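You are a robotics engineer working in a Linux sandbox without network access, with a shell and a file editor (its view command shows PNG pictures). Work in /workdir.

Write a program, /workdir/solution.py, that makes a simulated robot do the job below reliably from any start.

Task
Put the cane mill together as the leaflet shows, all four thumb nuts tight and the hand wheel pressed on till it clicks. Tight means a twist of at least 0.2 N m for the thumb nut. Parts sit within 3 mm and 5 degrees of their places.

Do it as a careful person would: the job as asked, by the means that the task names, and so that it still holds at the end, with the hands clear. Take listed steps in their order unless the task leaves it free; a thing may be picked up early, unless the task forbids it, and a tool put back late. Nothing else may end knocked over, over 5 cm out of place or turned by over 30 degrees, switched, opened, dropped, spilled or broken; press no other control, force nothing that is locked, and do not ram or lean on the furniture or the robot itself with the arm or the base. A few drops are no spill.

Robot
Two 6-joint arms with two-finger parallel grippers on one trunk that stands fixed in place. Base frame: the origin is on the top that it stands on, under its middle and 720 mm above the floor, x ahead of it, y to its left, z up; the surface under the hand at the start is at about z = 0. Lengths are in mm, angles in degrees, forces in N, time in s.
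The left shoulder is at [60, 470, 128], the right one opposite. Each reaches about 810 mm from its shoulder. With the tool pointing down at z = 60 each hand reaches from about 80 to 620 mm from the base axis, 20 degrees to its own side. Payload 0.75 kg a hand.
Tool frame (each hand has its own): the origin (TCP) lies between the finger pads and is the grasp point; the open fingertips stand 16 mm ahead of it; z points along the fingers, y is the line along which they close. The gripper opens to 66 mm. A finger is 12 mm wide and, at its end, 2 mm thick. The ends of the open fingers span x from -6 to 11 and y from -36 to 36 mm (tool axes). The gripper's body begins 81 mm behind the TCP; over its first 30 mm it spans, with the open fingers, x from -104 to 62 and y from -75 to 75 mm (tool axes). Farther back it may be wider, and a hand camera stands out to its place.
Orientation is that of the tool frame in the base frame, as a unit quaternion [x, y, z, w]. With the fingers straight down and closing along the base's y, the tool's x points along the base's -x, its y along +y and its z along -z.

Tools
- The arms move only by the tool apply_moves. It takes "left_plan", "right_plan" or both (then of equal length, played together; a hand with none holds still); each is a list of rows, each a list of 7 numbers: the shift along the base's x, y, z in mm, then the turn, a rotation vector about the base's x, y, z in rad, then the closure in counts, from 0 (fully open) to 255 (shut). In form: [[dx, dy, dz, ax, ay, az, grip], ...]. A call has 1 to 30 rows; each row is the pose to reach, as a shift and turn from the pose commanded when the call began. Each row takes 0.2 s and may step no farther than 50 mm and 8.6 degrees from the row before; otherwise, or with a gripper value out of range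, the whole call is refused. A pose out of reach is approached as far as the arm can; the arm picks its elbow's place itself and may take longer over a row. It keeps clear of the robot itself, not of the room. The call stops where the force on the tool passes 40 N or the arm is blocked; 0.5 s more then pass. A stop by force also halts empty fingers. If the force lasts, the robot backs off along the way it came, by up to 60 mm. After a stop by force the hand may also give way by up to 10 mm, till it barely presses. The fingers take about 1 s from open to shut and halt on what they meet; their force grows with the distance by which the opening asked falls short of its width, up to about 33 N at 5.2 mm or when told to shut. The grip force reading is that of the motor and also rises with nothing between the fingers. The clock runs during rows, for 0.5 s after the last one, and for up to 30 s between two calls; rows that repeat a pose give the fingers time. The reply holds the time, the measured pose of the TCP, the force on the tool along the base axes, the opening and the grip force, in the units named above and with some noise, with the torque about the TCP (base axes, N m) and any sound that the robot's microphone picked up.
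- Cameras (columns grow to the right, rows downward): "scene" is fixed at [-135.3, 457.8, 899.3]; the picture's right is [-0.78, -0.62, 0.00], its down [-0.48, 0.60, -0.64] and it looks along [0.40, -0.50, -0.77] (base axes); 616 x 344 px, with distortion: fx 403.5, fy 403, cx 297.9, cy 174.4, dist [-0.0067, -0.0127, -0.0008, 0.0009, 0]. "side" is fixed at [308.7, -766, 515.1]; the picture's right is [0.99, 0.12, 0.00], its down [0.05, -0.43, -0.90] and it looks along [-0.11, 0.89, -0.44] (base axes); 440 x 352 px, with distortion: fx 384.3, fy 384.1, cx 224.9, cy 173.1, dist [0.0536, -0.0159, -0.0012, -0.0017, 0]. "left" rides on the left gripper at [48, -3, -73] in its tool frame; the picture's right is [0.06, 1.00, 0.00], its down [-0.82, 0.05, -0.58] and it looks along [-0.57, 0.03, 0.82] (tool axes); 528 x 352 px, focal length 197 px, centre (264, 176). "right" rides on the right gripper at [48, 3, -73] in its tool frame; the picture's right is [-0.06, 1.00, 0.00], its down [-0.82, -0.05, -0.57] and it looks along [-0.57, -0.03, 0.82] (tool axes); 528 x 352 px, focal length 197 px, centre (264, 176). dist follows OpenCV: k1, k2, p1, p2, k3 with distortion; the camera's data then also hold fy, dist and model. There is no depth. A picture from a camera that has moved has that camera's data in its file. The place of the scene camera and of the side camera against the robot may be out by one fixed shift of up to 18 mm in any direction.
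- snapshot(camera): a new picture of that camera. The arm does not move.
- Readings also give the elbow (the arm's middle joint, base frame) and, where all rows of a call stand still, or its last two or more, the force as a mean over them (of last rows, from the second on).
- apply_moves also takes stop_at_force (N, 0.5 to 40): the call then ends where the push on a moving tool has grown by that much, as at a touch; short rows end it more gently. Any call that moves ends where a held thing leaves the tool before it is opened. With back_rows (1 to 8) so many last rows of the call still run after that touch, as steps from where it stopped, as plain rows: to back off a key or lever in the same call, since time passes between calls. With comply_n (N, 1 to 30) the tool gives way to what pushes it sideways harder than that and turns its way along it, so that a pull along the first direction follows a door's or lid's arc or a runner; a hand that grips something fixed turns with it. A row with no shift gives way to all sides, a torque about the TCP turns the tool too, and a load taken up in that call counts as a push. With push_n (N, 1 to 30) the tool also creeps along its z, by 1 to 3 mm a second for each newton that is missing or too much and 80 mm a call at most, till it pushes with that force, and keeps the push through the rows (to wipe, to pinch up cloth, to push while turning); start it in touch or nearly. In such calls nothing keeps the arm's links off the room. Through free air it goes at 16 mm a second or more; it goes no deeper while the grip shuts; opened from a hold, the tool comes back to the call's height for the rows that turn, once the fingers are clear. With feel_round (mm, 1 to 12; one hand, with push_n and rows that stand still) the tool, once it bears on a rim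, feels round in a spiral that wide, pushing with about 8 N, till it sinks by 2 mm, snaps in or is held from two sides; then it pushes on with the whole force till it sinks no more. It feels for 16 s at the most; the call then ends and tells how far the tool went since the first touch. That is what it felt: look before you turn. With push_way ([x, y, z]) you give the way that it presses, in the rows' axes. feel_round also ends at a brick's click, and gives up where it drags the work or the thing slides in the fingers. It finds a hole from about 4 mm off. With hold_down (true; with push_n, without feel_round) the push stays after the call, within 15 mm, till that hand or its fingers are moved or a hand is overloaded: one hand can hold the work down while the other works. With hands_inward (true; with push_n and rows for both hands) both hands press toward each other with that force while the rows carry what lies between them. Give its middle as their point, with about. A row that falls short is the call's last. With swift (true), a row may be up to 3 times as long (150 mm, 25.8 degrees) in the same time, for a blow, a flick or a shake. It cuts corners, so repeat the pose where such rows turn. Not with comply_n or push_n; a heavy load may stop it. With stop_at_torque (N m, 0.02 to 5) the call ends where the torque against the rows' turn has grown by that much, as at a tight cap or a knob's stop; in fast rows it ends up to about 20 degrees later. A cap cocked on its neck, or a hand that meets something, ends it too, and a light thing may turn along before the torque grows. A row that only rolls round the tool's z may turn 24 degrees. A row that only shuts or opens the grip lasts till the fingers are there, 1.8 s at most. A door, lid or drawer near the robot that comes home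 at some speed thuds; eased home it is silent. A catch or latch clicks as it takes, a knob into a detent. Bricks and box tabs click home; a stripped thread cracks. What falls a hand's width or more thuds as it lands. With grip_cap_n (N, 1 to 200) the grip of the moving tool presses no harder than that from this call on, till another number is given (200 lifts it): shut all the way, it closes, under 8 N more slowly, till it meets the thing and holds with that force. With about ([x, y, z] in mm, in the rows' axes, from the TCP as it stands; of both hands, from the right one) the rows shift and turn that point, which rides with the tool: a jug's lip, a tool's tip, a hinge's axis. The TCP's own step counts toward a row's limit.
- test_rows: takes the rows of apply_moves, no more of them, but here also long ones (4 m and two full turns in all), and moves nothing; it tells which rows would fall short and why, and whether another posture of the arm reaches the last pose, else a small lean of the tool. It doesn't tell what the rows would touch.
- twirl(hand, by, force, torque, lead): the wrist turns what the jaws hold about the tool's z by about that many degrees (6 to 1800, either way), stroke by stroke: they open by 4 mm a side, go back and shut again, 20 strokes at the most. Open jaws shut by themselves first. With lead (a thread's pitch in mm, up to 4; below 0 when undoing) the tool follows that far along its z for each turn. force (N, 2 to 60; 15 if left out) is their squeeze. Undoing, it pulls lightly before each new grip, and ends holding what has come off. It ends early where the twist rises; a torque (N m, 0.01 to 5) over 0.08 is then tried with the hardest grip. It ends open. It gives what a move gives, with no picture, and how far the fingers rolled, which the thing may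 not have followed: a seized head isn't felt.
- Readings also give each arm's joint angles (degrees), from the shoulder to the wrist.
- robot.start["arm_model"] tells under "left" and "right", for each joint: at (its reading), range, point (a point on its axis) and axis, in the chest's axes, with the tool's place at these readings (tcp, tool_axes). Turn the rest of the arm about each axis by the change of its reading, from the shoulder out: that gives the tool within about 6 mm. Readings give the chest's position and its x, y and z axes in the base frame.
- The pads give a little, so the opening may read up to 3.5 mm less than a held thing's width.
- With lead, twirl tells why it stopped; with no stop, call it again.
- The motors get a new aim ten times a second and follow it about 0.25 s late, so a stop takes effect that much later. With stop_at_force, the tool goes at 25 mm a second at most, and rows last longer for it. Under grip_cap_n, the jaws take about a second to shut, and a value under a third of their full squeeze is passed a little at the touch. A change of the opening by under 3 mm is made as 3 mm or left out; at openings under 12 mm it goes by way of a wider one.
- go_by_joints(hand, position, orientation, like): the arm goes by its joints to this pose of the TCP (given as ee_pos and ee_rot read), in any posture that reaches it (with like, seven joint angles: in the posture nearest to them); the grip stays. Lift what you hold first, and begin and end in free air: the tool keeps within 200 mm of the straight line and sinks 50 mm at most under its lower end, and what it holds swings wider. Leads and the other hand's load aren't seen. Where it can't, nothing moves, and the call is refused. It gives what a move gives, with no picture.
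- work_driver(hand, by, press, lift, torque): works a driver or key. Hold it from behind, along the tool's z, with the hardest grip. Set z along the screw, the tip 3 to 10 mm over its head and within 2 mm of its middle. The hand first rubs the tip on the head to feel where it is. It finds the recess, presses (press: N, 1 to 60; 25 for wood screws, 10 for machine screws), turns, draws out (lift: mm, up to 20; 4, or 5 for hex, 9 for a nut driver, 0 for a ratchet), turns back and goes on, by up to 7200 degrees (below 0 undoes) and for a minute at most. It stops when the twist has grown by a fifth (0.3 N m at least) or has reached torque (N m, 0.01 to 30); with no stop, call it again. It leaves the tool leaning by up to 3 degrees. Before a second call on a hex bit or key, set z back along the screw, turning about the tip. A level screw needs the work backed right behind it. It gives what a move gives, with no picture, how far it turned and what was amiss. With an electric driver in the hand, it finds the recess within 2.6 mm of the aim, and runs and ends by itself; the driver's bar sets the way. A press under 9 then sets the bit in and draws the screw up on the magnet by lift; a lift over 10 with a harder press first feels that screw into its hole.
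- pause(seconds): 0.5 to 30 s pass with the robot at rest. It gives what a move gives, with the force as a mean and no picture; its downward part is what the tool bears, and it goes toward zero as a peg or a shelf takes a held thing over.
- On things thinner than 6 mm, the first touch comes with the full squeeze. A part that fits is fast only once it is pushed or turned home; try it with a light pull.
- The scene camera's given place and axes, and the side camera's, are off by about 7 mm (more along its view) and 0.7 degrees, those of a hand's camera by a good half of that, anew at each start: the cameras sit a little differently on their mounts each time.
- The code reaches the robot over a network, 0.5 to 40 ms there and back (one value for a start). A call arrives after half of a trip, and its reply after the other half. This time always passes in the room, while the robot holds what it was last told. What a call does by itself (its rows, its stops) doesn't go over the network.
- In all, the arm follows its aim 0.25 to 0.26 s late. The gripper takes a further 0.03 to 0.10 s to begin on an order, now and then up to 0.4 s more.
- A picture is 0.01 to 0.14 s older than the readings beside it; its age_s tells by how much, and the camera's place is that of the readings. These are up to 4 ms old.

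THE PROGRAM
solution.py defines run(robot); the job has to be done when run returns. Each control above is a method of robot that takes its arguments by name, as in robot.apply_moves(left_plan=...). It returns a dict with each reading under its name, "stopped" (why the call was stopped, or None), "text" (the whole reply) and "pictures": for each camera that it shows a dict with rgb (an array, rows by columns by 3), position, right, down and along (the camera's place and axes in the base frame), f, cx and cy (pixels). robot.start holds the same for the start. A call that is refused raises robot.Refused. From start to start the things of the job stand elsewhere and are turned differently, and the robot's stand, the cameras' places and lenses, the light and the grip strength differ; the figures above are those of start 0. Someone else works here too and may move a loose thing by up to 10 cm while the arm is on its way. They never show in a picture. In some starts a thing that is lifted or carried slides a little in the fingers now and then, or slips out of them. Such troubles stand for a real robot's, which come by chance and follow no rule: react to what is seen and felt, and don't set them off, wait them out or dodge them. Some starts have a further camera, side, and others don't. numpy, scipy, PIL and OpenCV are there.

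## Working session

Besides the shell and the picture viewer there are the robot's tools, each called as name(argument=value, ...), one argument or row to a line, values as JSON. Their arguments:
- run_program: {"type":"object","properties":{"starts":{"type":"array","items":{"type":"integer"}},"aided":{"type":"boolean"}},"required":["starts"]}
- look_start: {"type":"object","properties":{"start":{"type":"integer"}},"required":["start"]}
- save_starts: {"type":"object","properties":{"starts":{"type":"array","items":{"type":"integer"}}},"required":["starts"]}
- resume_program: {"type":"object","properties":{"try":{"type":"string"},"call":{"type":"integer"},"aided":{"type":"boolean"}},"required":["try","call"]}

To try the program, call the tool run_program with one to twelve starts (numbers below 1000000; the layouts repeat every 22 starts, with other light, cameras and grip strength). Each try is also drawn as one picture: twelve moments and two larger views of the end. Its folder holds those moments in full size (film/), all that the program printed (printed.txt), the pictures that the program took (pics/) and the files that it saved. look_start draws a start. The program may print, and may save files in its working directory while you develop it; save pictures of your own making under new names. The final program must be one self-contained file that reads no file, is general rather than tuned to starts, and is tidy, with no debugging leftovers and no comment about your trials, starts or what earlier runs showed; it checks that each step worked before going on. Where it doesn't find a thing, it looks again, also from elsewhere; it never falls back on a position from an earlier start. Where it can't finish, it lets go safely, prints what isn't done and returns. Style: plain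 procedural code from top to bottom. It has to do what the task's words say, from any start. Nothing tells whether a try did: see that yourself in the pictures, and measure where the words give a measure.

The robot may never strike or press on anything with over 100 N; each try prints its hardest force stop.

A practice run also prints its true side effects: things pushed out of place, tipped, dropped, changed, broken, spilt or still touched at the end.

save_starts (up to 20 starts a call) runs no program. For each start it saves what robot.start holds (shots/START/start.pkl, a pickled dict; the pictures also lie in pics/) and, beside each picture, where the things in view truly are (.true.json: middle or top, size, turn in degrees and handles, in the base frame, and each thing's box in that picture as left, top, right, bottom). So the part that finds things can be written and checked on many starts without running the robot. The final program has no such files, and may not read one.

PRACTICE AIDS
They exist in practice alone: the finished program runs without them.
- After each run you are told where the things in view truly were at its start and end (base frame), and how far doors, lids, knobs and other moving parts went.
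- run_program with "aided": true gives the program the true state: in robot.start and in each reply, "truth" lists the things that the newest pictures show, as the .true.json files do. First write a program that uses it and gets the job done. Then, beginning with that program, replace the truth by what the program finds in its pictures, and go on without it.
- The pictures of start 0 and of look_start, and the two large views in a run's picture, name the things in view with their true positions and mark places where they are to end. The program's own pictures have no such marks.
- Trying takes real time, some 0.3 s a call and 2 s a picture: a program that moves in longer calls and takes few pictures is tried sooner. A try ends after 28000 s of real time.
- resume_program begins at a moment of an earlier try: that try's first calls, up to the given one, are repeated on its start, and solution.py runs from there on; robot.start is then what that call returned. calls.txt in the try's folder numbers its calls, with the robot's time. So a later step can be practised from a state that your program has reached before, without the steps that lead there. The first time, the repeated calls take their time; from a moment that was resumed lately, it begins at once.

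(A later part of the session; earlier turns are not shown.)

run_program(
  starts=[92,93,94,95,97,98,99,100,101,102],
)

```text
start 92: the program ran to its end; ended at 1447 s after 1089 calls; force stops 0; side effects: none; picture: runs/051_start92/film.png
truly, at the start (base frame, mm): cane mill frame middle [259.0, -30.0, 93.0], turned -89.0 degrees; short roller middle [100.0, 194.0, 35.0], turned 1.0 degrees; long roller middle [174.0, 194.0, 35.0], turned 1.0 degrees; juice pan middle [285.0, 130.0, 24.0], turned -89.0 degrees; nylon block middle [288.0, 261.0, 33.0], turned -89.0 degrees; brass saddle middle [292.0, -181.0, 24.0], turned -89.0 degrees; nylon block middle [289.0, 206.0, 33.0], turned -89.0 degrees; brass saddle middle [157.0, -184.0, 24.0], turned -89.0 degrees; mill cover middle [297.0, -284.0, 23.0], turned -89.0 degrees; thumb nut middle [115.0, 57.0, 20.0], turned -89.0 degrees; thumb nut middle [116.0, -3.0, 20.0], turned -89.0 degrees; thumb nut middle [118.0, -63.0, 20.0], turned -89.0 degrees; thumb nut middle [119.0, -123.0, 20.0], turned -89.0 degrees; hand wheel middle [154.0, -289.0, 41.0], turned -89.0 degrees; cane mill leaflet middle [496.0, 18.0, 333.0], turned -90.0 degrees; cane mill board middle [214.0, -31.0, 12.0], turned -89.0 degrees
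truly, at the end (base frame, mm): cane mill frame middle [258.0, -29.0, 93.0], turned -89.0 degrees; short roller middle [258.0, -23.0, 86.0], turned 1.0 degrees; long roller middle [258.0, -38.0, 128.0], turned 1.0 degrees; juice pan middle [259.0, -29.0, 44.0], turned -90.0 degrees; nylon block middle [257.0, 12.0, 108.0], turned -89.0 degrees; brass saddle middle [257.0, 10.0, 141.0], turned 91.0 degrees; nylon block middle [258.0, -70.0, 108.0], turned 91.0 degrees; brass saddle middle [258.0, -70.0, 141.0], turned -89.0 degrees; mill cover middle [260.0, -30.0, 164.0], turned -89.0 degrees; thumb nut middle [231.0, 11.0, 165.0], turned -109.0 degrees; thumb nut middle [285.0, 11.0, 165.0], turned -42.0 degrees; thumb nut middle [232.0, -69.0, 165.0], turned -144.0 degrees; thumb nut middle [286.0, -69.0, 165.0], turned -129.0 degrees; hand wheel middle [260.0, -119.0, 127.0], turned 1.0 degrees; cane mill board middle [214.0, -31.0, 12.0], turned -89.0 degrees
The mill is put together.

start 93: the program ran to its end; ended at 1474 s after 1080 calls; force stops 0; side effects: none; picture: runs/051_start93/film.png
truly, at the start (base frame, mm): cane mill frame middle [255.0, 32.0, 93.0], turned -89.0 degrees; short roller middle [98.0, 257.0, 35.0], turned 1.0 degrees; long roller middle [172.0, 256.0, 35.0], turned 1.0 degrees; juice pan middle [283.0, 192.0, 24.0], turned -89.0 degrees; nylon block middle [286.0, 322.0, 33.0], turned -89.0 degrees; brass saddle middle [287.0, -120.0, 24.0], turned -89.0 degrees; nylon block middle [287.0, 267.0, 33.0], turned -89.0 degrees; brass saddle middle [152.0, -121.0, 24.0], turned -89.0 degrees; mill cover middle [292.0, -223.0, 23.0], turned -89.0 degrees; thumb nut middle [112.0, 120.0, 20.0], turned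 -89.0 degrees; thumb nut middle [113.0, 60.0, 20.0], turned -89.0 degrees; thumb nut middle [114.0, 0.0, 20.0], turned -89.0 degrees; thumb nut middle [115.0, -60.0, 20.0], turned -89.0 degrees; hand wheel middle [149.0, -226.0, 41.0], turned -89.0 degrees; cane mill leaflet middle [500.0, 12.0, 333.0], turned -88.0 degrees
truly, at the end (base frame, mm): cane mill frame middle [255.0, 32.0, 93.0], turned -89.0 degrees; short roller middle [255.0, 38.0, 86.0], turned 1.0 degrees; long roller middle [255.0, 24.0, 128.0], turned 1.0 degrees; juice pan middle [255.0, 33.0, 44.0], turned -89.0 degrees; nylon block middle [255.0, 73.0, 108.0], turned -89.0 degrees; brass saddle middle [255.0, 72.0, 141.0], turned 90.0 degrees; nylon block middle [256.0, -8.0, 108.0], turned 91.0 degrees; brass saddle middle [255.0, -9.0, 141.0], turned 91.0 degrees; mill cover middle [255.0, 32.0, 164.0], turned -90.0 degrees; thumb nut middle [228.0, 71.0, 165.0], turned 13.0 degrees; thumb nut middle [282.0, 72.0, 165.0], turned 41.0 degrees; thumb nut middle [229.0, -9.0, 165.0], turned -130.0 degrees; thumb nut middle [283.0, -8.0, 165.0], turned -155.0 degrees; hand wheel middle [255.0, -57.0, 128.0], turned -179.0 degrees; cane mill board middle [210.0, 31.0, 12.0], turned -89.0 degrees
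The mill is put together.

start 94: the program ran to its end; ended at 1548 s after 1142 calls; force stops 0; side effects: none; picture: runs/051_start94/film.png
truly, at the start (base frame, mm): cane mill frame middle [259.0, 11.0, 93.0], turned -89.0 degrees; short roller middle [101.0, 236.0, 35.0], turned 1.0 degrees; long roller middle [175.0, 236.0, 35.0], turned 1.0 degrees; juice pan middle [286.0, 172.0, 24.0], turned -89.0 degrees; nylon block middle [289.0, 302.0, 33.0], turned -89.0 degrees; brass saddle middle [291.0, -140.0, 24.0], turned -89.0 degrees; nylon block middle [290.0, 247.0, 33.0], turned -89.0 degrees; brass saddle middle [156.0, -142.0, 24.0], turned -89.0 degrees; mill cover middle [295.0, -243.0, 23.0], turned -89.0 degrees; thumb nut middle [115.0, 99.0, 20.0], turned -89.0 degrees; thumb nut middle [116.0, 39.0, 20.0], turned -89.0 degrees; thumb nut middle [117.0, -21.0, 20.0], turned -89.0 degrees; thumb nut middle [118.0, -81.0, 20.0], turned -89.0 degrees; hand wheel middle [152.0, -247.0, 41.0], turned -89.0 degrees; cane mill leaflet middle [501.0, 20.0, 333.0], turned -93.0 degrees; cane mill board middle [214.0, 11.0, 12.0], turned -89.0 degrees
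truly, at the end (base frame, mm): cane mill frame middle [258.0, 12.0, 93.0], turned -89.0 degrees; short roller middle [258.0, 17.0, 86.0], turned 1.0 degrees; long roller middle [258.0, 4.0, 128.0], turned 0.0 degrees; juice pan middle [258.0, 12.0, 44.0], turned -90.0 degrees; nylon block middle [257.0, 52.0, 108.0], turned 91.0 degrees; brass saddle middle [257.0, 52.0, 141.0], turned 91.0 degrees; nylon block middle [258.0, -28.0, 108.0], turned -89.0 degrees; brass saddle middle [258.0, -28.0, 141.0], turned -89.0 degrees; mill cover middle [259.0, 11.0, 164.0], turned -89.0 degrees; thumb nut middle [231.0, 51.0, 165.0], turned -143.0 degrees; thumb nut middle [285.0, 52.0, 165.0], turned 89.0 degrees; thumb nut middle [232.0, -29.0, 165.0], turned -71.0 degrees; thumb nut middle [286.0, -28.0, 165.0], turned 152.0 degrees; hand wheel middle [259.0, -77.0, 127.0], turned 1.0 degrees; cane mill board middle [213.0, 11.0, 12.0], turned -89.0 degrees
The mill is put together.

start 95: the program ran to its end; ended at 1817 s after 1226 calls; force stops 0; side effects: none; picture: runs/051_start95/film.png
truly, at the start (base frame, mm): cane mill frame middle [267.0, -31.0, 93.0], turned -90.0 degrees; short roller middle [111.0, 195.0, 35.0], turned 0.0 degrees; long roller middle [185.0, 194.0, 35.0], turned 0.0 degrees; juice pan middle [296.0, 129.0, 24.0], turned -90.0 degrees; nylon block middle [300.0, 259.0, 33.0], turned -90.0 degrees; brass saddle middle [298.0, -183.0, 24.0], turned -90.0 degrees; nylon block middle [301.0, 204.0, 33.0], turned -90.0 degrees; brass saddle middle [163.0, -184.0, 24.0], turned -90.0 degrees; mill cover middle [301.0, -286.0, 23.0], turned -90.0 degrees; thumb nut middle [124.0, 58.0, 20.0], turned -90.0 degrees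; thumb nut middle [125.0, -2.0, 20.0], turned -90.0 degrees; thumb nut middle [125.0, -62.0, 20.0], turned -90.0 degrees; thumb nut middle [125.0, -122.0, 20.0], turned -90.0 degrees; hand wheel middle [158.0, -289.0, 41.0], turned -90.0 degrees; cane mill leaflet middle [499.0, 24.0, 333.0], turned -87.0 degrees; cane mill board middle [222.0, -32.0, 12.0], turned -90.0 degrees
truly, at the end (base frame, mm): cane mill frame middle [267.0, -32.0, 93.0], turned -90.0 degrees; short roller middle [267.0, -27.0, 86.0], turned 0.0 degrees; long roller middle [266.0, -41.0, 128.0], turned 0.0 degrees; juice pan middle [267.0, -31.0, 44.0], turned -90.0 degrees; nylon block middle [266.0, 8.0, 108.0], turned -90.0 degrees; brass saddle middle [266.0, 8.0, 141.0], turned -90.0 degrees; nylon block middle [266.0, -73.0, 108.0], turned 90.0 degrees; brass saddle middle [266.0, -73.0, 141.0], turned 90.0 degrees; mill cover middle [267.0, -33.0, 164.0], turned 90.0 degrees; thumb nut middle [239.0, 8.0, 165.0], turned -66.0 degrees; thumb nut middle [293.0, 8.0, 165.0], turned 8.0 degrees; thumb nut middle [240.0, -72.0, 165.0], turned 163.0 degrees; thumb nut middle [294.0, -72.0, 165.0], turned 38.0 degrees; hand wheel middle [265.0, -121.0, 129.0], turned 180.0 degrees; cane mill board middle [222.0, -32.0, 12.0], turned -90.0 degrees
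The mill is put together.

start 97: the program ran to its end; ended at 1474 s after 1064 calls; force stops 0; side effects: none; picture: runs/051_start97/film.png
truly, at the start (base frame, mm): cane mill frame middle [262.0, -13.0, 93.0], turned -86.0 degrees; short roller middle [93.0, 203.0, 35.0], turned 4.0 degrees; long roller middle [167.0, 206.0, 35.0], turned 4.0 degrees; juice pan middle [282.0, 148.0, 24.0], turned -86.0 degrees; nylon block middle [278.0, 278.0, 33.0], turned -86.0 degrees; brass saddle middle [302.0, -163.0, 24.0], turned -86.0 degrees; nylon block middle [282.0, 224.0, 33.0], turned -86.0 degrees; brass saddle middle [168.0, -172.0, 24.0], turned -86.0 degrees; mill cover middle [312.0, -266.0, 23.0], turned -86.0 degrees; thumb nut middle [115.0, 67.0, 20.0], turned -86.0 degrees; thumb nut middle [119.0, 7.0, 20.0], turned -86.0 degrees; thumb nut middle [123.0, -53.0, 20.0], turned -86.0 degrees; thumb nut middle [127.0, -113.0, 20.0], turned -86.0 degrees; hand wheel middle [170.0, -277.0, 41.0], turned -86.0 degrees; cane mill leaflet middle [492.0, 31.0, 333.0], turned -91.0 degrees; cane mill board middle [217.0, -16.0, 12.0], turned -86.0 degrees
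truly, at the end (base frame, mm): cane mill frame middle [262.0, -13.0, 93.0], turned -86.0 degrees; short roller middle [262.0, -7.0, 86.0], turned 4.0 degrees; long roller middle [262.0, -21.0, 128.0], turned 4.0 degrees; juice pan middle [263.0, -12.0, 44.0], turned -86.0 degrees; nylon block middle [259.0, 27.0, 108.0], turned -87.0 degrees; brass saddle middle [259.0, 27.0, 141.0], turned 94.0 degrees; nylon block middle [265.0, -54.0, 108.0], turned -86.0 degrees; brass saddle middle [265.0, -54.0, 141.0], turned -87.0 degrees; mill cover middle [262.0, -15.0, 164.0], turned 94.0 degrees; thumb nut middle [233.0, 25.0, 165.0], turned -83.0 degrees; thumb nut middle [287.0, 28.0, 165.0], turned -80.0 degrees; thumb nut middle [238.0, -55.0, 165.0], turned -139.0 degrees; thumb nut middle [292.0, -51.0, 165.0], turned 76.0 degrees; hand wheel middle [268.0, -102.0, 127.0], turned 4.0 degrees; cane mill board middle [217.0, -16.0, 12.0], turned -86.0 degrees; cane mill leaflet middle [492.0, 31.0, 333.0], turned -91.0 degrees
The mill is put together.

start 98: the program ran to its end; ended at 1534 s after 1181 calls; force stops 0; side effects: none; picture: runs/051_start98/film.png
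truly, at the start (base frame, mm): cane mill frame middle [268.0, 28.0, 93.0], turned -88.0 degrees; short roller middle [104.0, 249.0, 35.0], turned 2.0 degrees; long roller middle [178.0, 250.0, 35.0], turned 2.0 degrees; juice pan middle [291.0, 190.0, 24.0], turned -88.0 degrees; nylon block middle [291.0, 320.0, 33.0], turned -88.0 degrees; brass saddle middle [304.0, -122.0, 24.0], turned -88.0 degrees; nylon block middle [293.0, 265.0, 33.0], turned -88.0 degrees; brass saddle middle [169.0, -128.0, 24.0], turned -88.0 degrees; mill cover middle [311.0, -225.0, 23.0], turned -88.0 degrees; thumb nut middle [122.0, 112.0, 20.0], turned -88.0 degrees; thumb nut middle [125.0, 52.0, 20.0], turned -88.0 degrees; thumb nut middle [127.0, -8.0, 20.0], turned -88.0 degrees; thumb nut middle [130.0, -67.0, 20.0], turned -88.0 degrees; hand wheel middle [168.0, -232.0, 41.0], turned -88.0 degrees; cane mill leaflet middle [510.0, 16.0, 333.0], turned -89.0 degrees; cane mill board middle [223.0, 27.0, 12.0], turned -88.0 degrees
truly, at the end (base frame, mm): cane mill frame middle [269.0, 28.0, 93.0], turned -88.0 degrees; short roller middle [268.0, 34.0, 86.0], turned 2.0 degrees; long roller middle [269.0, 19.0, 128.0], turned 2.0 degrees; juice pan middle [268.0, 29.0, 44.0], turned -88.0 degrees; nylon block middle [268.0, 69.0, 108.0], turned -88.0 degrees; brass saddle middle [268.0, 68.0, 141.0], turned -88.0 degrees; nylon block middle [270.0, -12.0, 108.0], turned -88.0 degrees; brass saddle middle [270.0, -12.0, 141.0], turned 92.0 degrees; mill cover middle [268.0, 27.0, 164.0], turned -88.0 degrees; thumb nut middle [240.0, 67.0, 165.0], turned 37.0 degrees; thumb nut middle [294.0, 70.0, 165.0], turned 39.0 degrees; thumb nut middle [243.0, -13.0, 165.0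], turned -149.0 degrees; thumb nut middle [297.0, -10.0, 165.0], turned 86.0 degrees; hand wheel middle [270.0, -61.0, 128.0], turned -178.0 degrees; cane mill board middle [223.0, 27.0, 12.0], turned -88.0 degrees
The mill is put together.

start 99: the program ran to its end; ended at 1487 s after 1087 calls; force stops 0; side effects: none; picture: runs/051_start99/film.png
truly, at the start (base frame, mm): cane mill frame middle [260.0, 38.0, 93.0], turned -91.0 degrees; short roller middle [107.0, 266.0, 35.0], turned -1.0 degrees; long roller middle [181.0, 264.0, 35.0], turned -1.0 degrees; juice pan middle [291.0, 198.0, 24.0], turned -91.0 degrees; nylon block middle [297.0, 328.0, 33.0], turned -91.0 degrees; brass saddle middle [288.0, -114.0, 24.0], turned -91.0 degrees; nylon block middle [297.0, 273.0, 33.0], turned -91.0 degrees; brass saddle middle [153.0, -113.0, 24.0], turned -91.0 degrees; mill cover middle [290.0, -217.0, 23.0], turned -91.0 degrees; thumb nut middle [118.0, 129.0, 20.0], turned -91.0 degrees; thumb nut middle [118.0, 69.0, 20.0], turned -91.0 degrees; thumb nut middle [117.0, 9.0, 20.0], turned -91.0 degrees; thumb nut middle [117.0, -51.0, 20.0], turned -91.0 degrees; hand wheel middle [147.0, -218.0, 41.0], turned -91.0 degrees; cane mill leaflet middle [493.0, 27.0, 333.0], turned -90.0 degrees
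truly, at the end (base frame, mm): cane mill frame middle [259.0, 39.0, 93.0], turned -91.0 degrees; short roller middle [260.0, 46.0, 86.0], turned -1.0 degrees; long roller middle [259.0, 30.0, 128.0], turned -1.0 degrees; juice pan middle [259.0, 40.0, 44.0], turned -90.0 degrees; nylon block middle [260.0, 80.0, 108.0], turned 89.0 degrees; brass saddle middle [259.0, 79.0, 141.0], turned 89.0 degrees; nylon block middle [259.0, 0.0, 108.0], turned -91.0 degrees; brass saddle middle [259.0, -1.0, 141.0], turned 89.0 degrees; mill cover middle [258.0, 38.0, 164.0], turned -90.0 degrees; thumb nut middle [233.0, 79.0, 165.0], turned 31.0 degrees; thumb nut middle [287.0, 79.0, 165.0], turned 95.0 degrees; thumb nut middle [232.0, -1.0, 165.0], turned -96.0 degrees; thumb nut middle [286.0, -1.0, 165.0], turned -151.0 degrees; hand wheel middle [258.0, -50.0, 127.0], turned -1.0 degrees; cane mill board middle [214.0, 39.0, 12.0], turned -91.0 degrees; cane mill leaflet middle [493.0, 27.0, 333.0], turned -90.0 degrees
The mill is put together.

start 100: the program ran to its end; ended at 1447 s after 1071 calls; force stops 0; side effects: none; picture: runs/051_start100/film.png
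truly, at the start (base frame, mm): cane mill frame middle [259.0, 21.0, 93.0], turned -92.0 degrees; short roller middle [112.0, 254.0, 35.0], turned -2.0 degrees; long roller middle [186.0, 250.0, 35.0], turned -2.0 degrees; juice pan middle [294.0, 180.0, 24.0], turned -92.0 degrees; nylon block middle [304.0, 310.0, 33.0], turned -92.0 degrees; brass saddle middle [284.0, -131.0, 24.0], turned -92.0 degrees; nylon block middle [302.0, 255.0, 33.0], turned -92.0 degrees; brass saddle middle [149.0, -127.0, 24.0], turned -92.0 degrees; mill cover middle [284.0, -234.0, 23.0], turned -92.0 degrees; thumb nut middle [120.0, 116.0, 20.0], turned -92.0 degrees; thumb nut middle [118.0, 56.0, 20.0], turned -92.0 degrees; thumb nut middle [116.0, -4.0, 20.0], turned -92.0 degrees; thumb nut middle [114.0, -64.0, 20.0], turned -92.0 degrees; hand wheel middle [141.0, -231.0, 41.0], turned -92.0 degrees; cane mill leaflet middle [492.0, -7.0, 333.0], turned -90.0 degrees; cane mill board middle [214.0, 23.0, 12.0], turned -92.0 degrees
truly, at the end (base frame, mm): cane mill frame middle [259.0, 22.0, 93.0], turned -92.0 degrees; short roller middle [259.0, 28.0, 86.0], turned -2.0 degrees; long roller middle [258.0, 13.0, 128.0], turned -2.0 degrees; juice pan middle [259.0, 22.0, 44.0], turned -92.0 degrees; nylon block middle [260.0, 63.0, 108.0], turned -92.0 degrees; brass saddle middle [260.0, 62.0, 141.0], turned 88.0 degrees; nylon block middle [257.0, -17.0, 108.0], turned -92.0 degrees; brass saddle middle [257.0, -18.0, 141.0], turned -92.0 degrees; mill cover middle [259.0, 21.0, 164.0], turned -92.0 degrees; thumb nut middle [233.0, 63.0, 165.0], turned 31.0 degrees; thumb nut middle [287.0, 61.0, 165.0], turned 93.0 degrees; thumb nut middle [230.0, -17.0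, 165.0], turned -146.0 degrees; thumb nut middle [284.0, -19.0, 165.0], turned -96.0 degrees; hand wheel middle [256.0, -67.0, 127.0], turned -2.0 degrees; cane mill board middle [214.0, 23.0, 12.0], turned -92.0 degrees
The mill is put together.

start 101: the program ran to its end; ended at 1556 s after 1193 calls; force stops 0; side effects: none; picture: runs/051_start101/film.png
truly, at the start (base frame, mm): cane mill frame middle [275.0, -17.0, 93.0], turned -86.0 degrees; short roller middle [104.0, 198.0, 35.0], turned 4.0 degrees; long roller middle [178.0, 202.0, 35.0], turned 4.0 degrees; juice pan middle [293.0, 144.0, 24.0], turned -86.0 degrees; nylon block middle [289.0, 274.0, 33.0], turned -86.0 degrees; brass saddle middle [316.0, -167.0, 24.0], turned -86.0 degrees; nylon block middle [293.0, 220.0, 33.0], turned -86.0 degrees; brass saddle middle [181.0, -177.0, 24.0], turned -86.0 degrees; mill cover middle [326.0, -269.0, 23.0], turned -86.0 degrees; thumb nut middle [127.0, 62.0, 20.0], turned -86.0 degrees; thumb nut middle [131.0, 2.0, 20.0], turned -86.0 degrees; thumb nut middle [135.0, -58.0, 20.0], turned -86.0 degrees; thumb nut middle [140.0, -117.0, 20.0], turned -86.0 degrees; hand wheel middle [184.0, -281.0, 41.0], turned -86.0 degrees; cane mill leaflet middle [487.0, 44.0, 333.0], turned -90.0 degrees; cane mill board middle [230.0, -21.0, 12.0], turned -86.0 degrees
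truly, at the end (base frame, mm): cane mill frame middle [275.0, -18.0, 93.0], turned -86.0 degrees; short roller middle [274.0, -12.0, 86.0], turned 4.0 degrees; long roller middle [276.0, -26.0, 128.0], turned 4.0 degrees; juice pan middle [276.0, -18.0, 44.0], turned -86.0 degrees; nylon block middle [272.0, 23.0, 108.0], turned -86.0 degrees; brass saddle middle [272.0, 23.0, 141.0], turned -86.0 degrees; nylon block middle [278.0, -57.0, 108.0], turned 94.0 degrees; brass saddle middle [278.0, -57.0, 141.0], turned 94.0 degrees; mill cover middle [275.0, -18.0, 164.0], turned -86.0 degrees; thumb nut middle [245.0, 20.0, 165.0], turned -115.0 degrees; thumb nut middle [299.0, 24.0, 165.0], turned 56.0 degrees; thumb nut middle [250.0, -60.0, 165.0], turned -84.0 degrees; thumb nut middle [304.0, -56.0, 165.0], turned 35.0 degrees; hand wheel middle [283.0, -106.0, 128.0], turned 4.0 degrees; cane mill board middle [230.0, -21.0, 12.0], turned -86.0 degrees; cane mill leaflet middle [487.0, 44.0, 333.0], turned -90.0 degrees
The mill is put together.

start 102: the program ran to its end; ended at 1639 s after 1202 calls; force stops 0; side effects: none; picture: runs/051_start102/film.png
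truly, at the start (base frame, mm): cane mill frame middle [272.0, 26.0, 93.0], turned -87.0 degrees; short roller middle [105.0, 245.0, 35.0], turned 3.0 degrees; long roller middle [179.0, 247.0, 35.0], turned 3.0 degrees; juice pan middle [293.0, 187.0, 24.0], turned -87.0 degrees; nylon block middle [291.0, 317.0, 33.0], turned -87.0 degrees; brass saddle middle [310.0, -124.0, 24.0], turned -87.0 degrees; nylon block middle [294.0, 263.0, 33.0], turned -87.0 degrees; brass saddle middle [175.0, -131.0, 24.0], turned -87.0 degrees; mill cover middle [318.0, -227.0, 23.0], turned -87.0 degrees; thumb nut middle [125.0, 108.0, 20.0], turned -87.0 degrees; thumb nut middle [128.0, 49.0, 20.0], turned -87.0 degrees; thumb nut middle [131.0, -11.0, 20.0], turned -87.0 degrees; thumb nut middle [134.0, -71.0, 20.0], turned -87.0 degrees; hand wheel middle [175.0, -236.0, 41.0], turned -87.0 degrees; cane mill leaflet middle [499.0, 39.0, 333.0], turned -90.0 degrees; cane mill board middle [227.0, 24.0, 12.0], turned -87.0 degrees
truly, at the end (base frame, mm): cane mill frame middle [271.0, 27.0, 93.0], turned -87.0 degrees; short roller middle [271.0, 32.0, 86.0], turned 3.0 degrees; long roller middle [272.0, 18.0, 128.0], turned 3.0 degrees; juice pan middle [272.0, 28.0, 44.0], turned -87.0 degrees; nylon block middle [269.0, 67.0, 108.0], turned -87.0 degrees; brass saddle middle [269.0, 67.0, 141.0], turned -87.0 degrees; nylon block middle [274.0, -13.0, 108.0], turned -87.0 degrees; brass saddle middle [274.0, -12.0, 141.0], turned 93.0 degrees; mill cover middle [272.0, 26.0, 164.0], turned -87.0 degrees; thumb nut middle [242.0, 65.0, 165.0], turned 5.0 degrees; thumb nut middle [296.0, 68.0, 165.0], turned 75.0 degrees; thumb nut middle [247.0, -15.0, 165.0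], turned -159.0 degrees; thumb nut middle [301.0, -12.0, 165.0], turned 89.0 degrees; hand wheel middle [275.0, -62.0, 128.0], turned -177.0 degrees; cane mill board middle [227.0, 24.0, 12.0], turned -87.0 degrees; cane mill leaflet middle [499.0, 39.0, 333.0], turned -90.0 degrees
The mill is put together.
```

```bash
cd /workdir && cp -r src /tmp/src_v7 && python3 dev/rep.py 051 | head -120
```

```text
051_start100 1071 calls 1298s twist |40|50|34|39|32|29|31|24 wheel [ -0.5 -59.1 116.9]
    224 PLAN_SHIFTING 86.9s right cost 11.0 grip 0.1 skew 0,0 z[ 0.3 8. -56.7] goal [ 217.7 -136.9 12. ]; 269 a pose is out of reach; 1032 wheel: snap; 1071 PRINT The mill is put together.
051_start101 1193 calls 1462s twist |32|23|35|23|17 31|39|46|38 wheel [ 0.8 -58.1 117.3]
    125 PLAN_SHIFTING 35.5s left cost 5.5 grip 0.0 skew 0,0 z[ 0. -0. -57.3] goal [230.3 118.3 12. ]; 252 PLAN_SHIFTING 95.2s right cost 11.1 grip 2.4 skew 0,0 z[ 23.3 1.7 -52.3] goal [ 291.4 -177.5 12. ]; 345 the saddle doesn't sit right; 1152 wheel: snap; 1193 PRINT The mill is put together.
051_start102 1202 calls 1497s twist |29|27|36|34|34|33|35|34 wheel [ 0.1 -58.9 116.6]
    222 PLAN_SHIFTING 143.4s right cost 13.8 grip 2.4 skew 0,0 z[ -1.3 23.3 -52.3] goal [ 245.8 -134.2 12. ]; 326 the saddle doesn't sit right; 403 the nut slipped out of the fingers; 419 FIND_AGAIN 11.7s nut [127.1 53.4 12. ] [-143.2 33.9 0. ] ax[-0. -0. 57.3]; 1114 wheel: snap; 1155 the wheel doesn't sit right; 1202 PRINT The mill is put together.
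051_start92 1089 calls 1296s twist |19 20 44|33|30|38|52|16 34|40|32 wheel [ 0. -60. 116.9]
    121 PLAN_SHIFTING 24.4s left cost 3.9 grip 0.1 skew 0,0 z[ 0.2 -8. -56.7] goal [217.6 129.3 11.9]; 291 the saddle doesn't sit right; 358 a pose is out of reach; 760; 1051 wheel: snap; 1089 PRINT The mill is put together.
051_start93 1080 calls 1355s twist |27|32|36|44|25|33|31|39 wheel [ -0.4 -59.4 117.8]
    228 PLAN_SHIFTING 105.4s right cost 9.9 grip 0.1 skew 0,0 z[ -0.1 8. -56.7] goal [ 220.3 -127.8 11.9]; 374 the nut slipped out of the fingers; 390 FIND_AGAIN 10.7s nut [109.4 67.7 12. ] [-143.2 37.1 -0.1] ax[-0. 0. 57.3]; 1039 wheel: snap; 1080 PRINT The mill is put together.
051_start94 1142 calls 1373s twist |33|25|16 36|34|19 32|28|42|16 42 wheel [ -0.8 -58.3 116.9]
    227 PLAN_SHIFTING 116.7s right cost 11.0 grip 0.1 skew 0,0 z[ -0.2 8. -56.7] goal [ 226.3 -149.2 12. ]; 495 the nut isn't seen where it should be; 524 FIND_AGAIN 35.1s nut [154. 60. 12.] [-103.2 50.7 0.1] ax[-0. -0. 57.3]; 527 a pose is out of reach; 1101 wheel: snap; 1142 PRINT The mill is put together.
051_start95 1226 calls 1705s twist |25|33|41|29|30|22|37|36 wheel [ -0.8 -60.5 116.9]
    121 PLAN_SHIFTING 33.7s left cost 3.6 grip 0.0 skew 0,0 z[ -0. -0. -57.3] goal [253.6 106.6 12. ]; 332 the cover slipped out of the fingers; 348 FIND_AGAIN 18.6s cover [ 290.7 -291.6 12. ] [ 21.1 -259. 0.3] t[-0.1 0. ] y-8.8; 673 the nut slipped out of the fingers; 689 FIND_AGAIN 15.6s nut [ 134.3 -109.4 24.3] [-134.9 -76.2 11.9] ax[ 3.2 57.2 -0.1]; 689 PLAN_SHIFTING 56.6s None; 689 no hand can take the nut; 694 PLAN_SHIFTING 53.6s None; 694 no hand can take the nut; 696 PLAN_SHIFTING 48.6s None; 696 no hand can take the nut; 698 PLAN_SHIFTING 63.2s None; 698 no hand can take the nut; 700 PLAN_SHIFTING 52.5s right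 cost 26.6 grip 4.0 skew 0,0 z[-17.6 -6. -54.2] goal [ 254.5 -265. 24.1]; 904 the nut isn't seen where it should be; 918 FIND_AGAIN 15.1s nut [157. 98.6 12. ] [-111.4 132.2 -0.3] ax[-0.2 0. 57.3]; 1185 wheel: snap; 1226 PRINT The mill is put together.
051_start97 1064 calls 1377s twist |37|29|29|33|40|33|42|41 wheel [ 0. -60.2 116.8]
    122 PLAN_SHIFTING 22.6s left cost 6.6 grip 0.1 skew 0,0 z[ 0.6 -8. -56.7] goal [217.5 142.7 12. ]; 969 the wheel slipped out of the fingers; 984 FIND_AGAIN 131.8s wheel [ 177.3 -215.3 12. ] [ -99.2 -194.7 -0.3] ax[-0.2 -0. 57.3]; 1025 wheel: snap; 1064 PRINT The mill is put together.
051_start98 1181 calls 1437s twist |37|30|39|35|42|33|33|26 wheel [ -0.3 -60.5 116.1]
    221 PLAN_SHIFTING 134.9s right cost 13.8 grip 2.4 skew 0,0 z[ -1. 23.3 -52.3] goal [ 244.1 -152.2 11.8]; 332 the saddle doesn't go down; 1138 wheel: snap; 1181 PRINT The mill is put together.
051_start99 1087 calls 1363s twist |32|32|18 40|37|40|28|42|32 wheel [ -1.6 -60.4 117.1]
    221 PLAN_SHIFTING 121.9s right cost 7.4 grip 0.1 skew 0,0 z[ -5.6 5.6 -56.7] goal [255.1 -97.3 12. ]; 328 the cover slipped out of the fingers; 343 FIND_AGAIN 17.9s cover [ 284. -211.8 12. ] [ 33.5 -254.7 0.4] t[-0. 0.] y-0.3; 1048 wheel: snap; 1087 PRINT The mill is put together.
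```

```bash
cd /workdir && wc -l src/* && cat dev/build.py && cat dev/mk.sh && ls
```

```text
   73 src/a_geo.py
   42 src/b_kin.py
  214 src/c_shapes.py
  175 src/d_belief.py
  160 src/e_vision.py
  217 src/f_look.py
  225 src/g_move.py
  196 src/h_plan.py
  130 src/i_find.py
  257 src/j_task.py
  151 src/k_nuts.py
   80 src/l_run.py
 1920 total
import glob,sys
def build(extra=(),out='/workdir/solution.py'):
    parts=[open(f).read().strip('\n') for f in sorted(glob.glob('/workdir/src/?_*.py'))]+[open(f).read() for f in extra]
    open(out,'w').write('\n\n\n'.join(parts)+'\n')
if __name__=='__main__': build(sys.argv[1:])
#!/bin/bash
# usage: mk.sh [checkpoint|-] [stop step]
cd /workdir; : > /tmp/opts.py
[ -n "$1" ] && [ "$1" != - ] && echo "_RESUME=['/workdir/runs/'+f for f in '$1'.split(',')]" >> /tmp/opts.py
[ -n "$2" ] && echo "_STOP='$2'" >> /tmp/opts.py
python3 dev/build.py dev/hooks.py /tmp/opts.py $3 && python3 -m py_compile solution.py && rm -rf __pycache__
[ "$1" == - ] && python3 dev/smoke.py 2>&1 | tail -4
dev
pics
runs
shots
solution.py
src
start0
```

```bash
cd /workdir && cat src/a_geo.py src/b_kin.py src/c_shapes.py
```

```text
"""Puts the hand cane mill together.

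The hand cameras' pictures are matched with edge models of the parts. One Kalman filter turns the
matches into the places of the parts and the errors of the two arms. Grips and paths are chosen
against solid models, and each step is looked at before the next one begins.
Lengths are in mm; a pose is a 4 x 4 matrix; a step is a shift and a rotation vector.
"""
import functools
import itertools
from types import SimpleNamespace

import cv2
import numpy as np
from scipy.spatial import ConvexHull
from scipy.spatial.transform import Rotation

# ---------------------------------------------------------------- poses

X, Y, Z = np.eye(3)


def turn(vector):
    return Rotation.from_rotvec(vector).as_matrix()


def pose(point=(0, 0, 0), rotation=np.eye(3)):
    out = np.eye(4)
    out[:3, :3], out[:3, 3] = rotation, point
    return out


def shift(x, y, z):
    return pose((x, y, z))


def spin(axis, degrees):
    return pose(rotation=turn(np.asarray(axis) * np.radians(degrees)))


def inverse(a):
    return pose(-a[:3, :3].T @ a[:3, 3], a[:3, :3].T)


def place(a, points):
    return np.asarray(points, float) @ a[:3, :3].T + a[:3, 3]


def unit(v):
    return v / np.maximum(np.linalg.norm(v, axis=-1, keepdims=True), 1e-9)


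def nudge(a, step):
    """The pose a, shifted by step[:3] and turned about its own origin by step[3:]."""
    return pose(a[:3, 3] + step[:3], turn(step[3:]) @ a[:3, :3])


def gap(a, b):
    """The step that nudges pose a onto pose b."""
    return np.r_[b[:3, 3] - a[:3, 3], Rotation.from_matrix(b[:3, :3] @ a[:3, :3].T).as_rotvec()]


def apart(a, b):
    """Distance and angle in degrees between two poses."""
    step = gap(a, b)
    return np.linalg.norm(step[:3]), np.degrees(np.linalg.norm(step[3:]))


def spread(mm, degrees):
    """The covariance of a step, from its standard deviations."""
    return np.diag(np.r_[np.ones(3) * mm, np.radians(np.ones(3) * degrees)] ** 2)


DOWN = spin(Y, 180)
# ---------------------------------------------------------------- the arms' geometry

HANDS = ("left", "right")
SIDE = {"left": 1, "right": -1}
SHOULDER = {"left": np.array([60.0, 470.0, 128.0]), "right": np.array([60.0, -470.0, 128.0])}
UPPER_ARM, FOREARM, HAND = np.array([59.55, 0.0, 300.0]), 300.0, 199.8
JOINT_AXES = (Z, Y, Y, Z, Y, Z)
JOINT_LIMITS = np.radians([76.9, 104, 178, 174, 125, 174])
JOINT_LINKS = (0 * Z, 0 * Z, UPPER_ARM, FOREARM * Z, 0 * Z, 0 * Z)


def chain(hand, joints):
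    """The tool's pose, and the place and axis of each joint, for six joint angles in rad."""
    at, points, axes = pose(SHOULDER[hand]), [], []
    for link, axis, rotation in zip(JOINT_LINKS, JOINT_AXES, turn(np.array(JOINT_AXES) * joints[:, None])):
        at = at @ pose(link, rotation)
        points.append(at[:3, 3])
        axes.append(at[:3, :3] @ axis)
    return at @ shift(0, 0, HAND), np.array(points), np.array(axes)


def joints_for(hand, tools):
    """Joint angles for one tool pose or an array of them, with the elbow up and the wrist bent forward."""
    wrist = tools[..., :3, 3] - HAND * tools[..., :3, 2] - SHOULDER[hand]
    upper, far = np.linalg.norm(UPPER_ARM), np.linalg.norm(wrist, axis=-1)
    bend = np.arccos(np.clip((far ** 2 - upper ** 2 - FOREARM ** 2) / (2 * upper * FOREARM), -1, 1))
    waist = np.arctan2(wrist[..., 1], wrist[..., 0])
    lean = np.arccos(wrist[..., 2] / far) - np.arctan2(FOREARM * np.sin(bend), upper + FOREARM * np.cos(bend))
    forearm = turn(np.outer(waist, Z)) @ turn(np.outer(lean + bend, Y))
    rest = forearm.reshape(tools[..., :3, :3].shape).swapaxes(-1, -2) @ tools[..., :3, :3]
    skew = np.arctan2(UPPER_ARM[0], UPPER_ARM[2])
    roll, pitch = np.arctan2(rest[..., 1, 2], rest[..., 0, 2]), np.arccos(np.clip(rest[..., 2, 2], -1, 1))
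    spindle = np.arctan2(rest[..., 2, 1], -rest[..., 2, 0])
    return np.stack([waist, lean - skew, bend + skew, roll, pitch, spindle], axis=-1)


def strain(hand, joints):
    """A cost that grows as the joints near their limits, and is infinite beyond them."""
    waist, _, elbow, roll, pitch, spindle = np.moveaxis(np.degrees(joints), -1, 0)
    margins = np.stack([(76.4 + SIDE[hand] * waist) / 7, (elbow - 33) / 20, (165 - elbow) / 15, (155 - abs(roll)) / 20,
                        (pitch - 15) / 20, (122 - pitch) / 8, (168 - abs(spindle)) / 25])
    return np.where(margins.min(axis=0) < 0, np.inf, 2 * (np.maximum(1 - margins, 0) ** 2).sum(axis=0))
# ---------------------------------------------------------------- shapes
# An edge point is a place, a tangent and a radius: with a radius, it is the flank of a rod
# about that place. A solid is convex. Round things have their axis along z.

def line(a, b, radius=0.0):
    a, b = np.array(a, float), np.array(b, float)
    count = max(2, round(np.linalg.norm(b - a) / 4))
    points = a + (b - a) * (np.arange(count)[:, None] + 0.5) / count
    return np.column_stack([points, np.tile(unit(b - a), (count, 1)), np.full(count, radius)])


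def outline(corners):
    return np.vstack([line(a, b) for a, b in zip(corners, np.roll(corners, 1, axis=0))])


def circle(radius, z, x=0, y=0, count=12):
    angle = 2 * np.pi * np.arange(count) / count
    return np.column_stack([x + radius * np.cos(angle), y + radius * np.sin(angle), np.full(count, z)])


def oblong(xs, ys, z):
    (x0, x1), (y0, y1) = [v if isinstance(v, tuple) else (-v, v) for v in (xs, ys)]
    return np.array([[x0, y0, z], [x1, y0, z], [x1, y1, z], [x0, y1, z]], float)


def ring(radius, z, x=0, y=0):
    points = circle(radius, z, x, y, round(8 + 1.2 * radius))
    return np.column_stack([points, unit(np.cross(Z, points - [x, y, z])), np.zeros(len(points))])


def flanks(radius, z0, z1, x=0, y=0):
    return np.vstack([line((x, y, z0), (x, y, z1), side * radius) for side in (-1, 1)])


def uprights(xs, ys, z0, z1):
    return np.vstack([line(a, b) for a, b in zip(oblong(xs, ys, z0), oblong(xs, ys, z1))])


def notched(x, ys, z):
    return np.vstack([outline(oblong(xs, ys, z)) for xs in ((-x, -NOTCH), (NOTCH, x))])


def prism(bottom, top):
    """The faces of the solid between two loops of corners, and points along its edges."""
    faces = np.unique(ConvexHull(np.vstack([bottom, top])).equations.round(4), axis=0)
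    edges = np.vstack([outline(bottom), outline(top)] + [line(a, b) for a, b in zip(bottom, top)])
    return faces, np.vstack([bottom, top, edges[:, :3]])


def box(xs, ys, z0, z1):
    return prism(oblong(xs, ys, z0), oblong(xs, ys, z1))


def rod(radius, z0, z1, x=0, y=0):
    return prism(circle(radius, z0, x, y), circle(radius, z1, x, y))


def tube(inner, outer, z0, z1, every):
    """The solids of a tube, each so many degrees of it."""
    loops = [place(spin(Z, angle), [[inner, 0, z0], [outer, 0, z0], [outer, 0, z1], [inner, 0, z1]])
             for angle in range(0, 361, every)]
    return [prism(a, b) for a, b in zip(loops, loops[1:])]


def make_shape(solids, edges=(np.zeros((0, 7)),)):
    most, pieces = max(len(faces) for faces, _ in solids), [points for _, points in solids]
    skin = np.vstack(pieces)
    skin = skin[np.unique((skin / 4).round(), axis=0, return_index=True)[1]]
    core = np.vstack([0.7 * points + 0.3 * points.mean(axis=0) for points in pieces])
    low, high = skin.min(axis=0), skin.max(axis=0)
    return SimpleNamespace(faces=np.array([np.resize(faces, (most, 4)) for faces, _ in solids]), pieces=pieces,
                           skin=skin, core=core[np.linspace(0, len(core) - 1, 41).astype(int)], edges=np.vstack(edges),
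                           low=low, high=high, middle=(low + high) / 2, radius=np.linalg.norm(high - low) / 2)


BOARD_TOP = 12.0
STUDS = [(x, y) for x in (27, -27) for y in (40, -40)]
BASE_TOP, CHEEK_TOP, STUD_TOP, NOTCH = 19.5, 75.0, 162.0, 6.6


def frame_shape():
    solids = [box(75, 95, 0, BASE_TOP)]
    edges = [outline(oblong(74.8, 94.8, BASE_TOP)), outline(oblong(73.3, 93.6, 1.1))]
    for ys in ((32.2, 47.6), (-47.6, -32.2)):
        solids.append(box(40, ys, BASE_TOP, CHEEK_TOP))
        edges += [notched(39.8, ys, CHEEK_TOP), uprights(39.8, ys, BASE_TOP, CHEEK_TOP),
                  outline(oblong(39.8, ys, BASE_TOP))]
    for x, y in STUDS:
        solids.append(rod(3.9, CHEEK_TOP, STUD_TOP, x, y))
        edges += [flanks(3.85, CHEEK_TOP, STUD_TOP - 1, x, y), ring(3.1, STUD_TOP, x, y)]
    return make_shape(solids, edges)


def bar_shape(x, y, height, notches):
    edges = [uprights(x, y, 0, height)]
    for z in (0, height):
        edges += [notched(x, y, z) if z in notches else outline(oblong(x, y, z)), ring(4.35, z, -27), ring(4.35, z, 27)]
    for z, side in itertools.product(notches, (-y, y)):
        arc = ring(NOTCH, side, 0, z)[:, [0, 2, 1, 3, 5, 4, 6]]
        edges.append(arc[(arc[:, 2] > 1) & (arc[:, 2] < height - 1)])
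    return make_shape([box(x, y, 0, height)], edges)


def pan_shape(*loops):
    edges = []
    for x, y, z in loops:
        edges += [line((6 - x, side * y, z), (x - 6, side * y, z)) for side in (-1, 1)]
        edges += [line((side * x, 6 - y, z), (side * x, y - 6, z)) for side in (-1, 1)]
    walls = [box(xs, 29.8, 0, 23.6) for xs in ((-58, -56.3), (56.3, 58))]
    walls += [box(58, ys, 0, 23.6) for ys in ((-29.8, -28.2), (28.2, 29.8))]
    return make_shape(walls + [box(58, 29.8, 0, 1.5)], edges)


def roller_shape(*ends):
    pieces = [(18.9, -27.6, 27.6), (5.85, 27.6, 51.2), (5.85, -51.7, -27.6), *ends]
    edges = [flanks(*piece) for piece in pieces] + [ring(21.5, 51.2), ring(21.5, 62.4)]
    edges += [ring(radius, z) for radius, *heights in (pieces[0], *ends) for z in heights]
    edges.append(ring(5.85, -51.7))
    return make_shape([rod(*piece) for piece in pieces + [(21, 51.2, 62.4)]], edges)


def cover_shape():
    edges = [outline(oblong(40.3, 49.6, 3.2)), ring(8.35, 3.2), ring(8.35, 21.3), flanks(8.35, 3.2, 21.3)]
    edges += [ring(4.7, 3.2, x, y) for x, y in STUDS]
    return make_shape([box(40.3, 49.6, 0, 3.2), rod(8.35, 3.2, 21.3)], edges)


def nut_shape():
    edges = [ring(radius, z) for radius, z in ((12.85, 16.3), (12.85, 5.8), (4.1, 16.3), (4.1, 0), (7, 0))]
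    edges += [flanks(12.85, 5.8, 16.3), flanks(7, 0, 5.8)]
    return make_shape(tube(4.1, 12.85, 5.8, 16.3, 36) + tube(4.1, 7, 0, 5.8, 60), edges)


def wheel_shape():
    edges = [ring(radius, z) for radius in (44.8, 55.9) for z in (2.4, 13.3)]
    edges += [ring(13.9, 24.7), ring(5.8, 24.7), flanks(13.9, 13, 24.7),
              flanks(8.3, 21, 56, 0, -50), ring(8.3, 56, 0, -50)]
    solids = tube(44.8, 55.9, 2.4, 13.3, 20)
    for angle in range(-90, 270, 72):
        low, high = [place(spin(Z, angle), oblong((14, 45), 4, z)) for z in (3, 10)]
        solids.append(prism(low, high))
        edges += [line(high[0], high[1]), line(high[2], high[3])]
    return make_shape(solids + [rod(13.9, 0, 24.7), rod(8.3, 13, 58, 0, -50)], edges)


def finger_solids(opening, side):
    tip, knee, root = [oblong(xs, (side * (opening / 2 + inner), side * (opening / 2 + outer)), z)
                       for xs, inner, outer, z in (((-1.6, 8.2), 0, 2.2, 16), ((-24, 23), 5, 27, -45),
                                                   ((-24, 23), 7, 40, -74))]
    return [prism(tip, knee), prism(knee, root)]


@functools.cache
def gripper_shape(opening):
    """The gripper in its tool's axes: rail, camera, bracket, motors and fingers."""
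    plate = [np.array([[x, side * y, z] for side in (1, -1) for x, y in ((23.5, 76), (-22, 76), (-44, 15))[::side]])
             for z in (-110, -89)]
    solids = [box((-22, 21), 76, -89, -74), prism(*plate), box((40, 62), 13, -95, -74), box((-112, -60), 23, -136, -95),
              box((-60, -35), 15, -136, -110), box(29, 29, -136, -123), box((-37, 14), 19, -136, -110),
              box(38, 38, -220, -136)]
    return make_shape(solids + finger_solids(opening, -1) + finger_solids(opening, 1))


def finger_outline(opening):
    """The rail, and the edges of the fingers as their own camera sees them."""
    corners = np.array([[-21.5, 5.5, -39.7], [-1.6, 0.05, 15.8], [8.1, 0.05, 15.8],
                        [8.1, 2.0, 15.8], [15.4, 17.1, -19.7]]) + Y * opening / 2
    edges = [line(*corners[i:i + 2] * [1, side, 1]) for side in (-1, 1) for i in (0, 1, 3)]
    return make_shape([box(22, 53, -108, -81)], edges)


SHAPES = {
    "board": make_shape([box(135, 320, -BOARD_TOP, 0)], [outline(oblong(135, 320, 0))]),
    "frame": frame_shape(),
    "pan": pan_shape((58.2, 29.5, 22.5), (56, 29.2, 0)),
    "short roller": roller_shape(),
    "long roller": roller_shape((8.6, -59.8, -51.7), (5.5, -79.4, -59.8)),
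    "block": bar_shape(40, 8.05, 42.3, (0, 42.3)),
    "saddle": bar_shape(39.7, 7.8, 24, (0,)),
    "cover": cover_shape(),
    "nut": nut_shape(),
    "wheel": wheel_shape(),
}
# From close by, the pan also shows the inner edges of its rim and of its floor.
CLOSE_SHAPES = {**SHAPES, "pan": pan_shape((58.2, 30.1, 23.7), (56, 28, 24), (57, 29.5, 0.5), (55.5, 27.5, 2.5))}
COLOURS = {"frame": "green", "pan": "steel", "short roller": "steel", "long roller": "steel", "block": "nylon",
           "saddle": "brass", "cover": "green", "nut": "brass", "wheel": "red"}


def heights_over(shape, points):
    """How far each point lies outside each face of each solid."""
    return np.moveaxis(shape.faces[..., :3] @ points.T, -1, 0) + shape.faces[..., 3]


def shadowed(shape, at, eye, points, grown=-0.45):
    """Which of the points the shape, grown by that much, hides from the eye."""
    eye, points = place(inverse(at), eye), place(inverse(at), points)
    near = np.linalg.norm(np.cross(unit(points - eye), shape.middle - eye), axis=1) < shape.radius
    first, last = heights_over(shape, eye[None]) - grown, heights_over(shape, points[near]) - grown
    crossing = first / (first - last + 1e-12)
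    enters = np.where(last < first, crossing, 0).max(axis=2)
    leaves = np.where(last >= first, crossing, 1).min(axis=2)
    near[near] = (np.maximum(enters, 0) < np.minimum(leaves, 1)).any(axis=1)
    return near


def room_between(a, b, enough=30.0):
    """The free distance between two (shape, pose) pairs, up to enough; below 0 they overlap."""
    for (shape, at), (other, other_at) in ((a, b), (b, a)):
        points = place(inverse(at) @ other_at, other.skin)
        points = points[((points > shape.low - enough) & (points < shape.high + enough)).all(axis=1)]
        if len(points):
            enough = min(enough, max(heights_over(shape, points).max(axis=2).min(), -2.0))
    return enough
```

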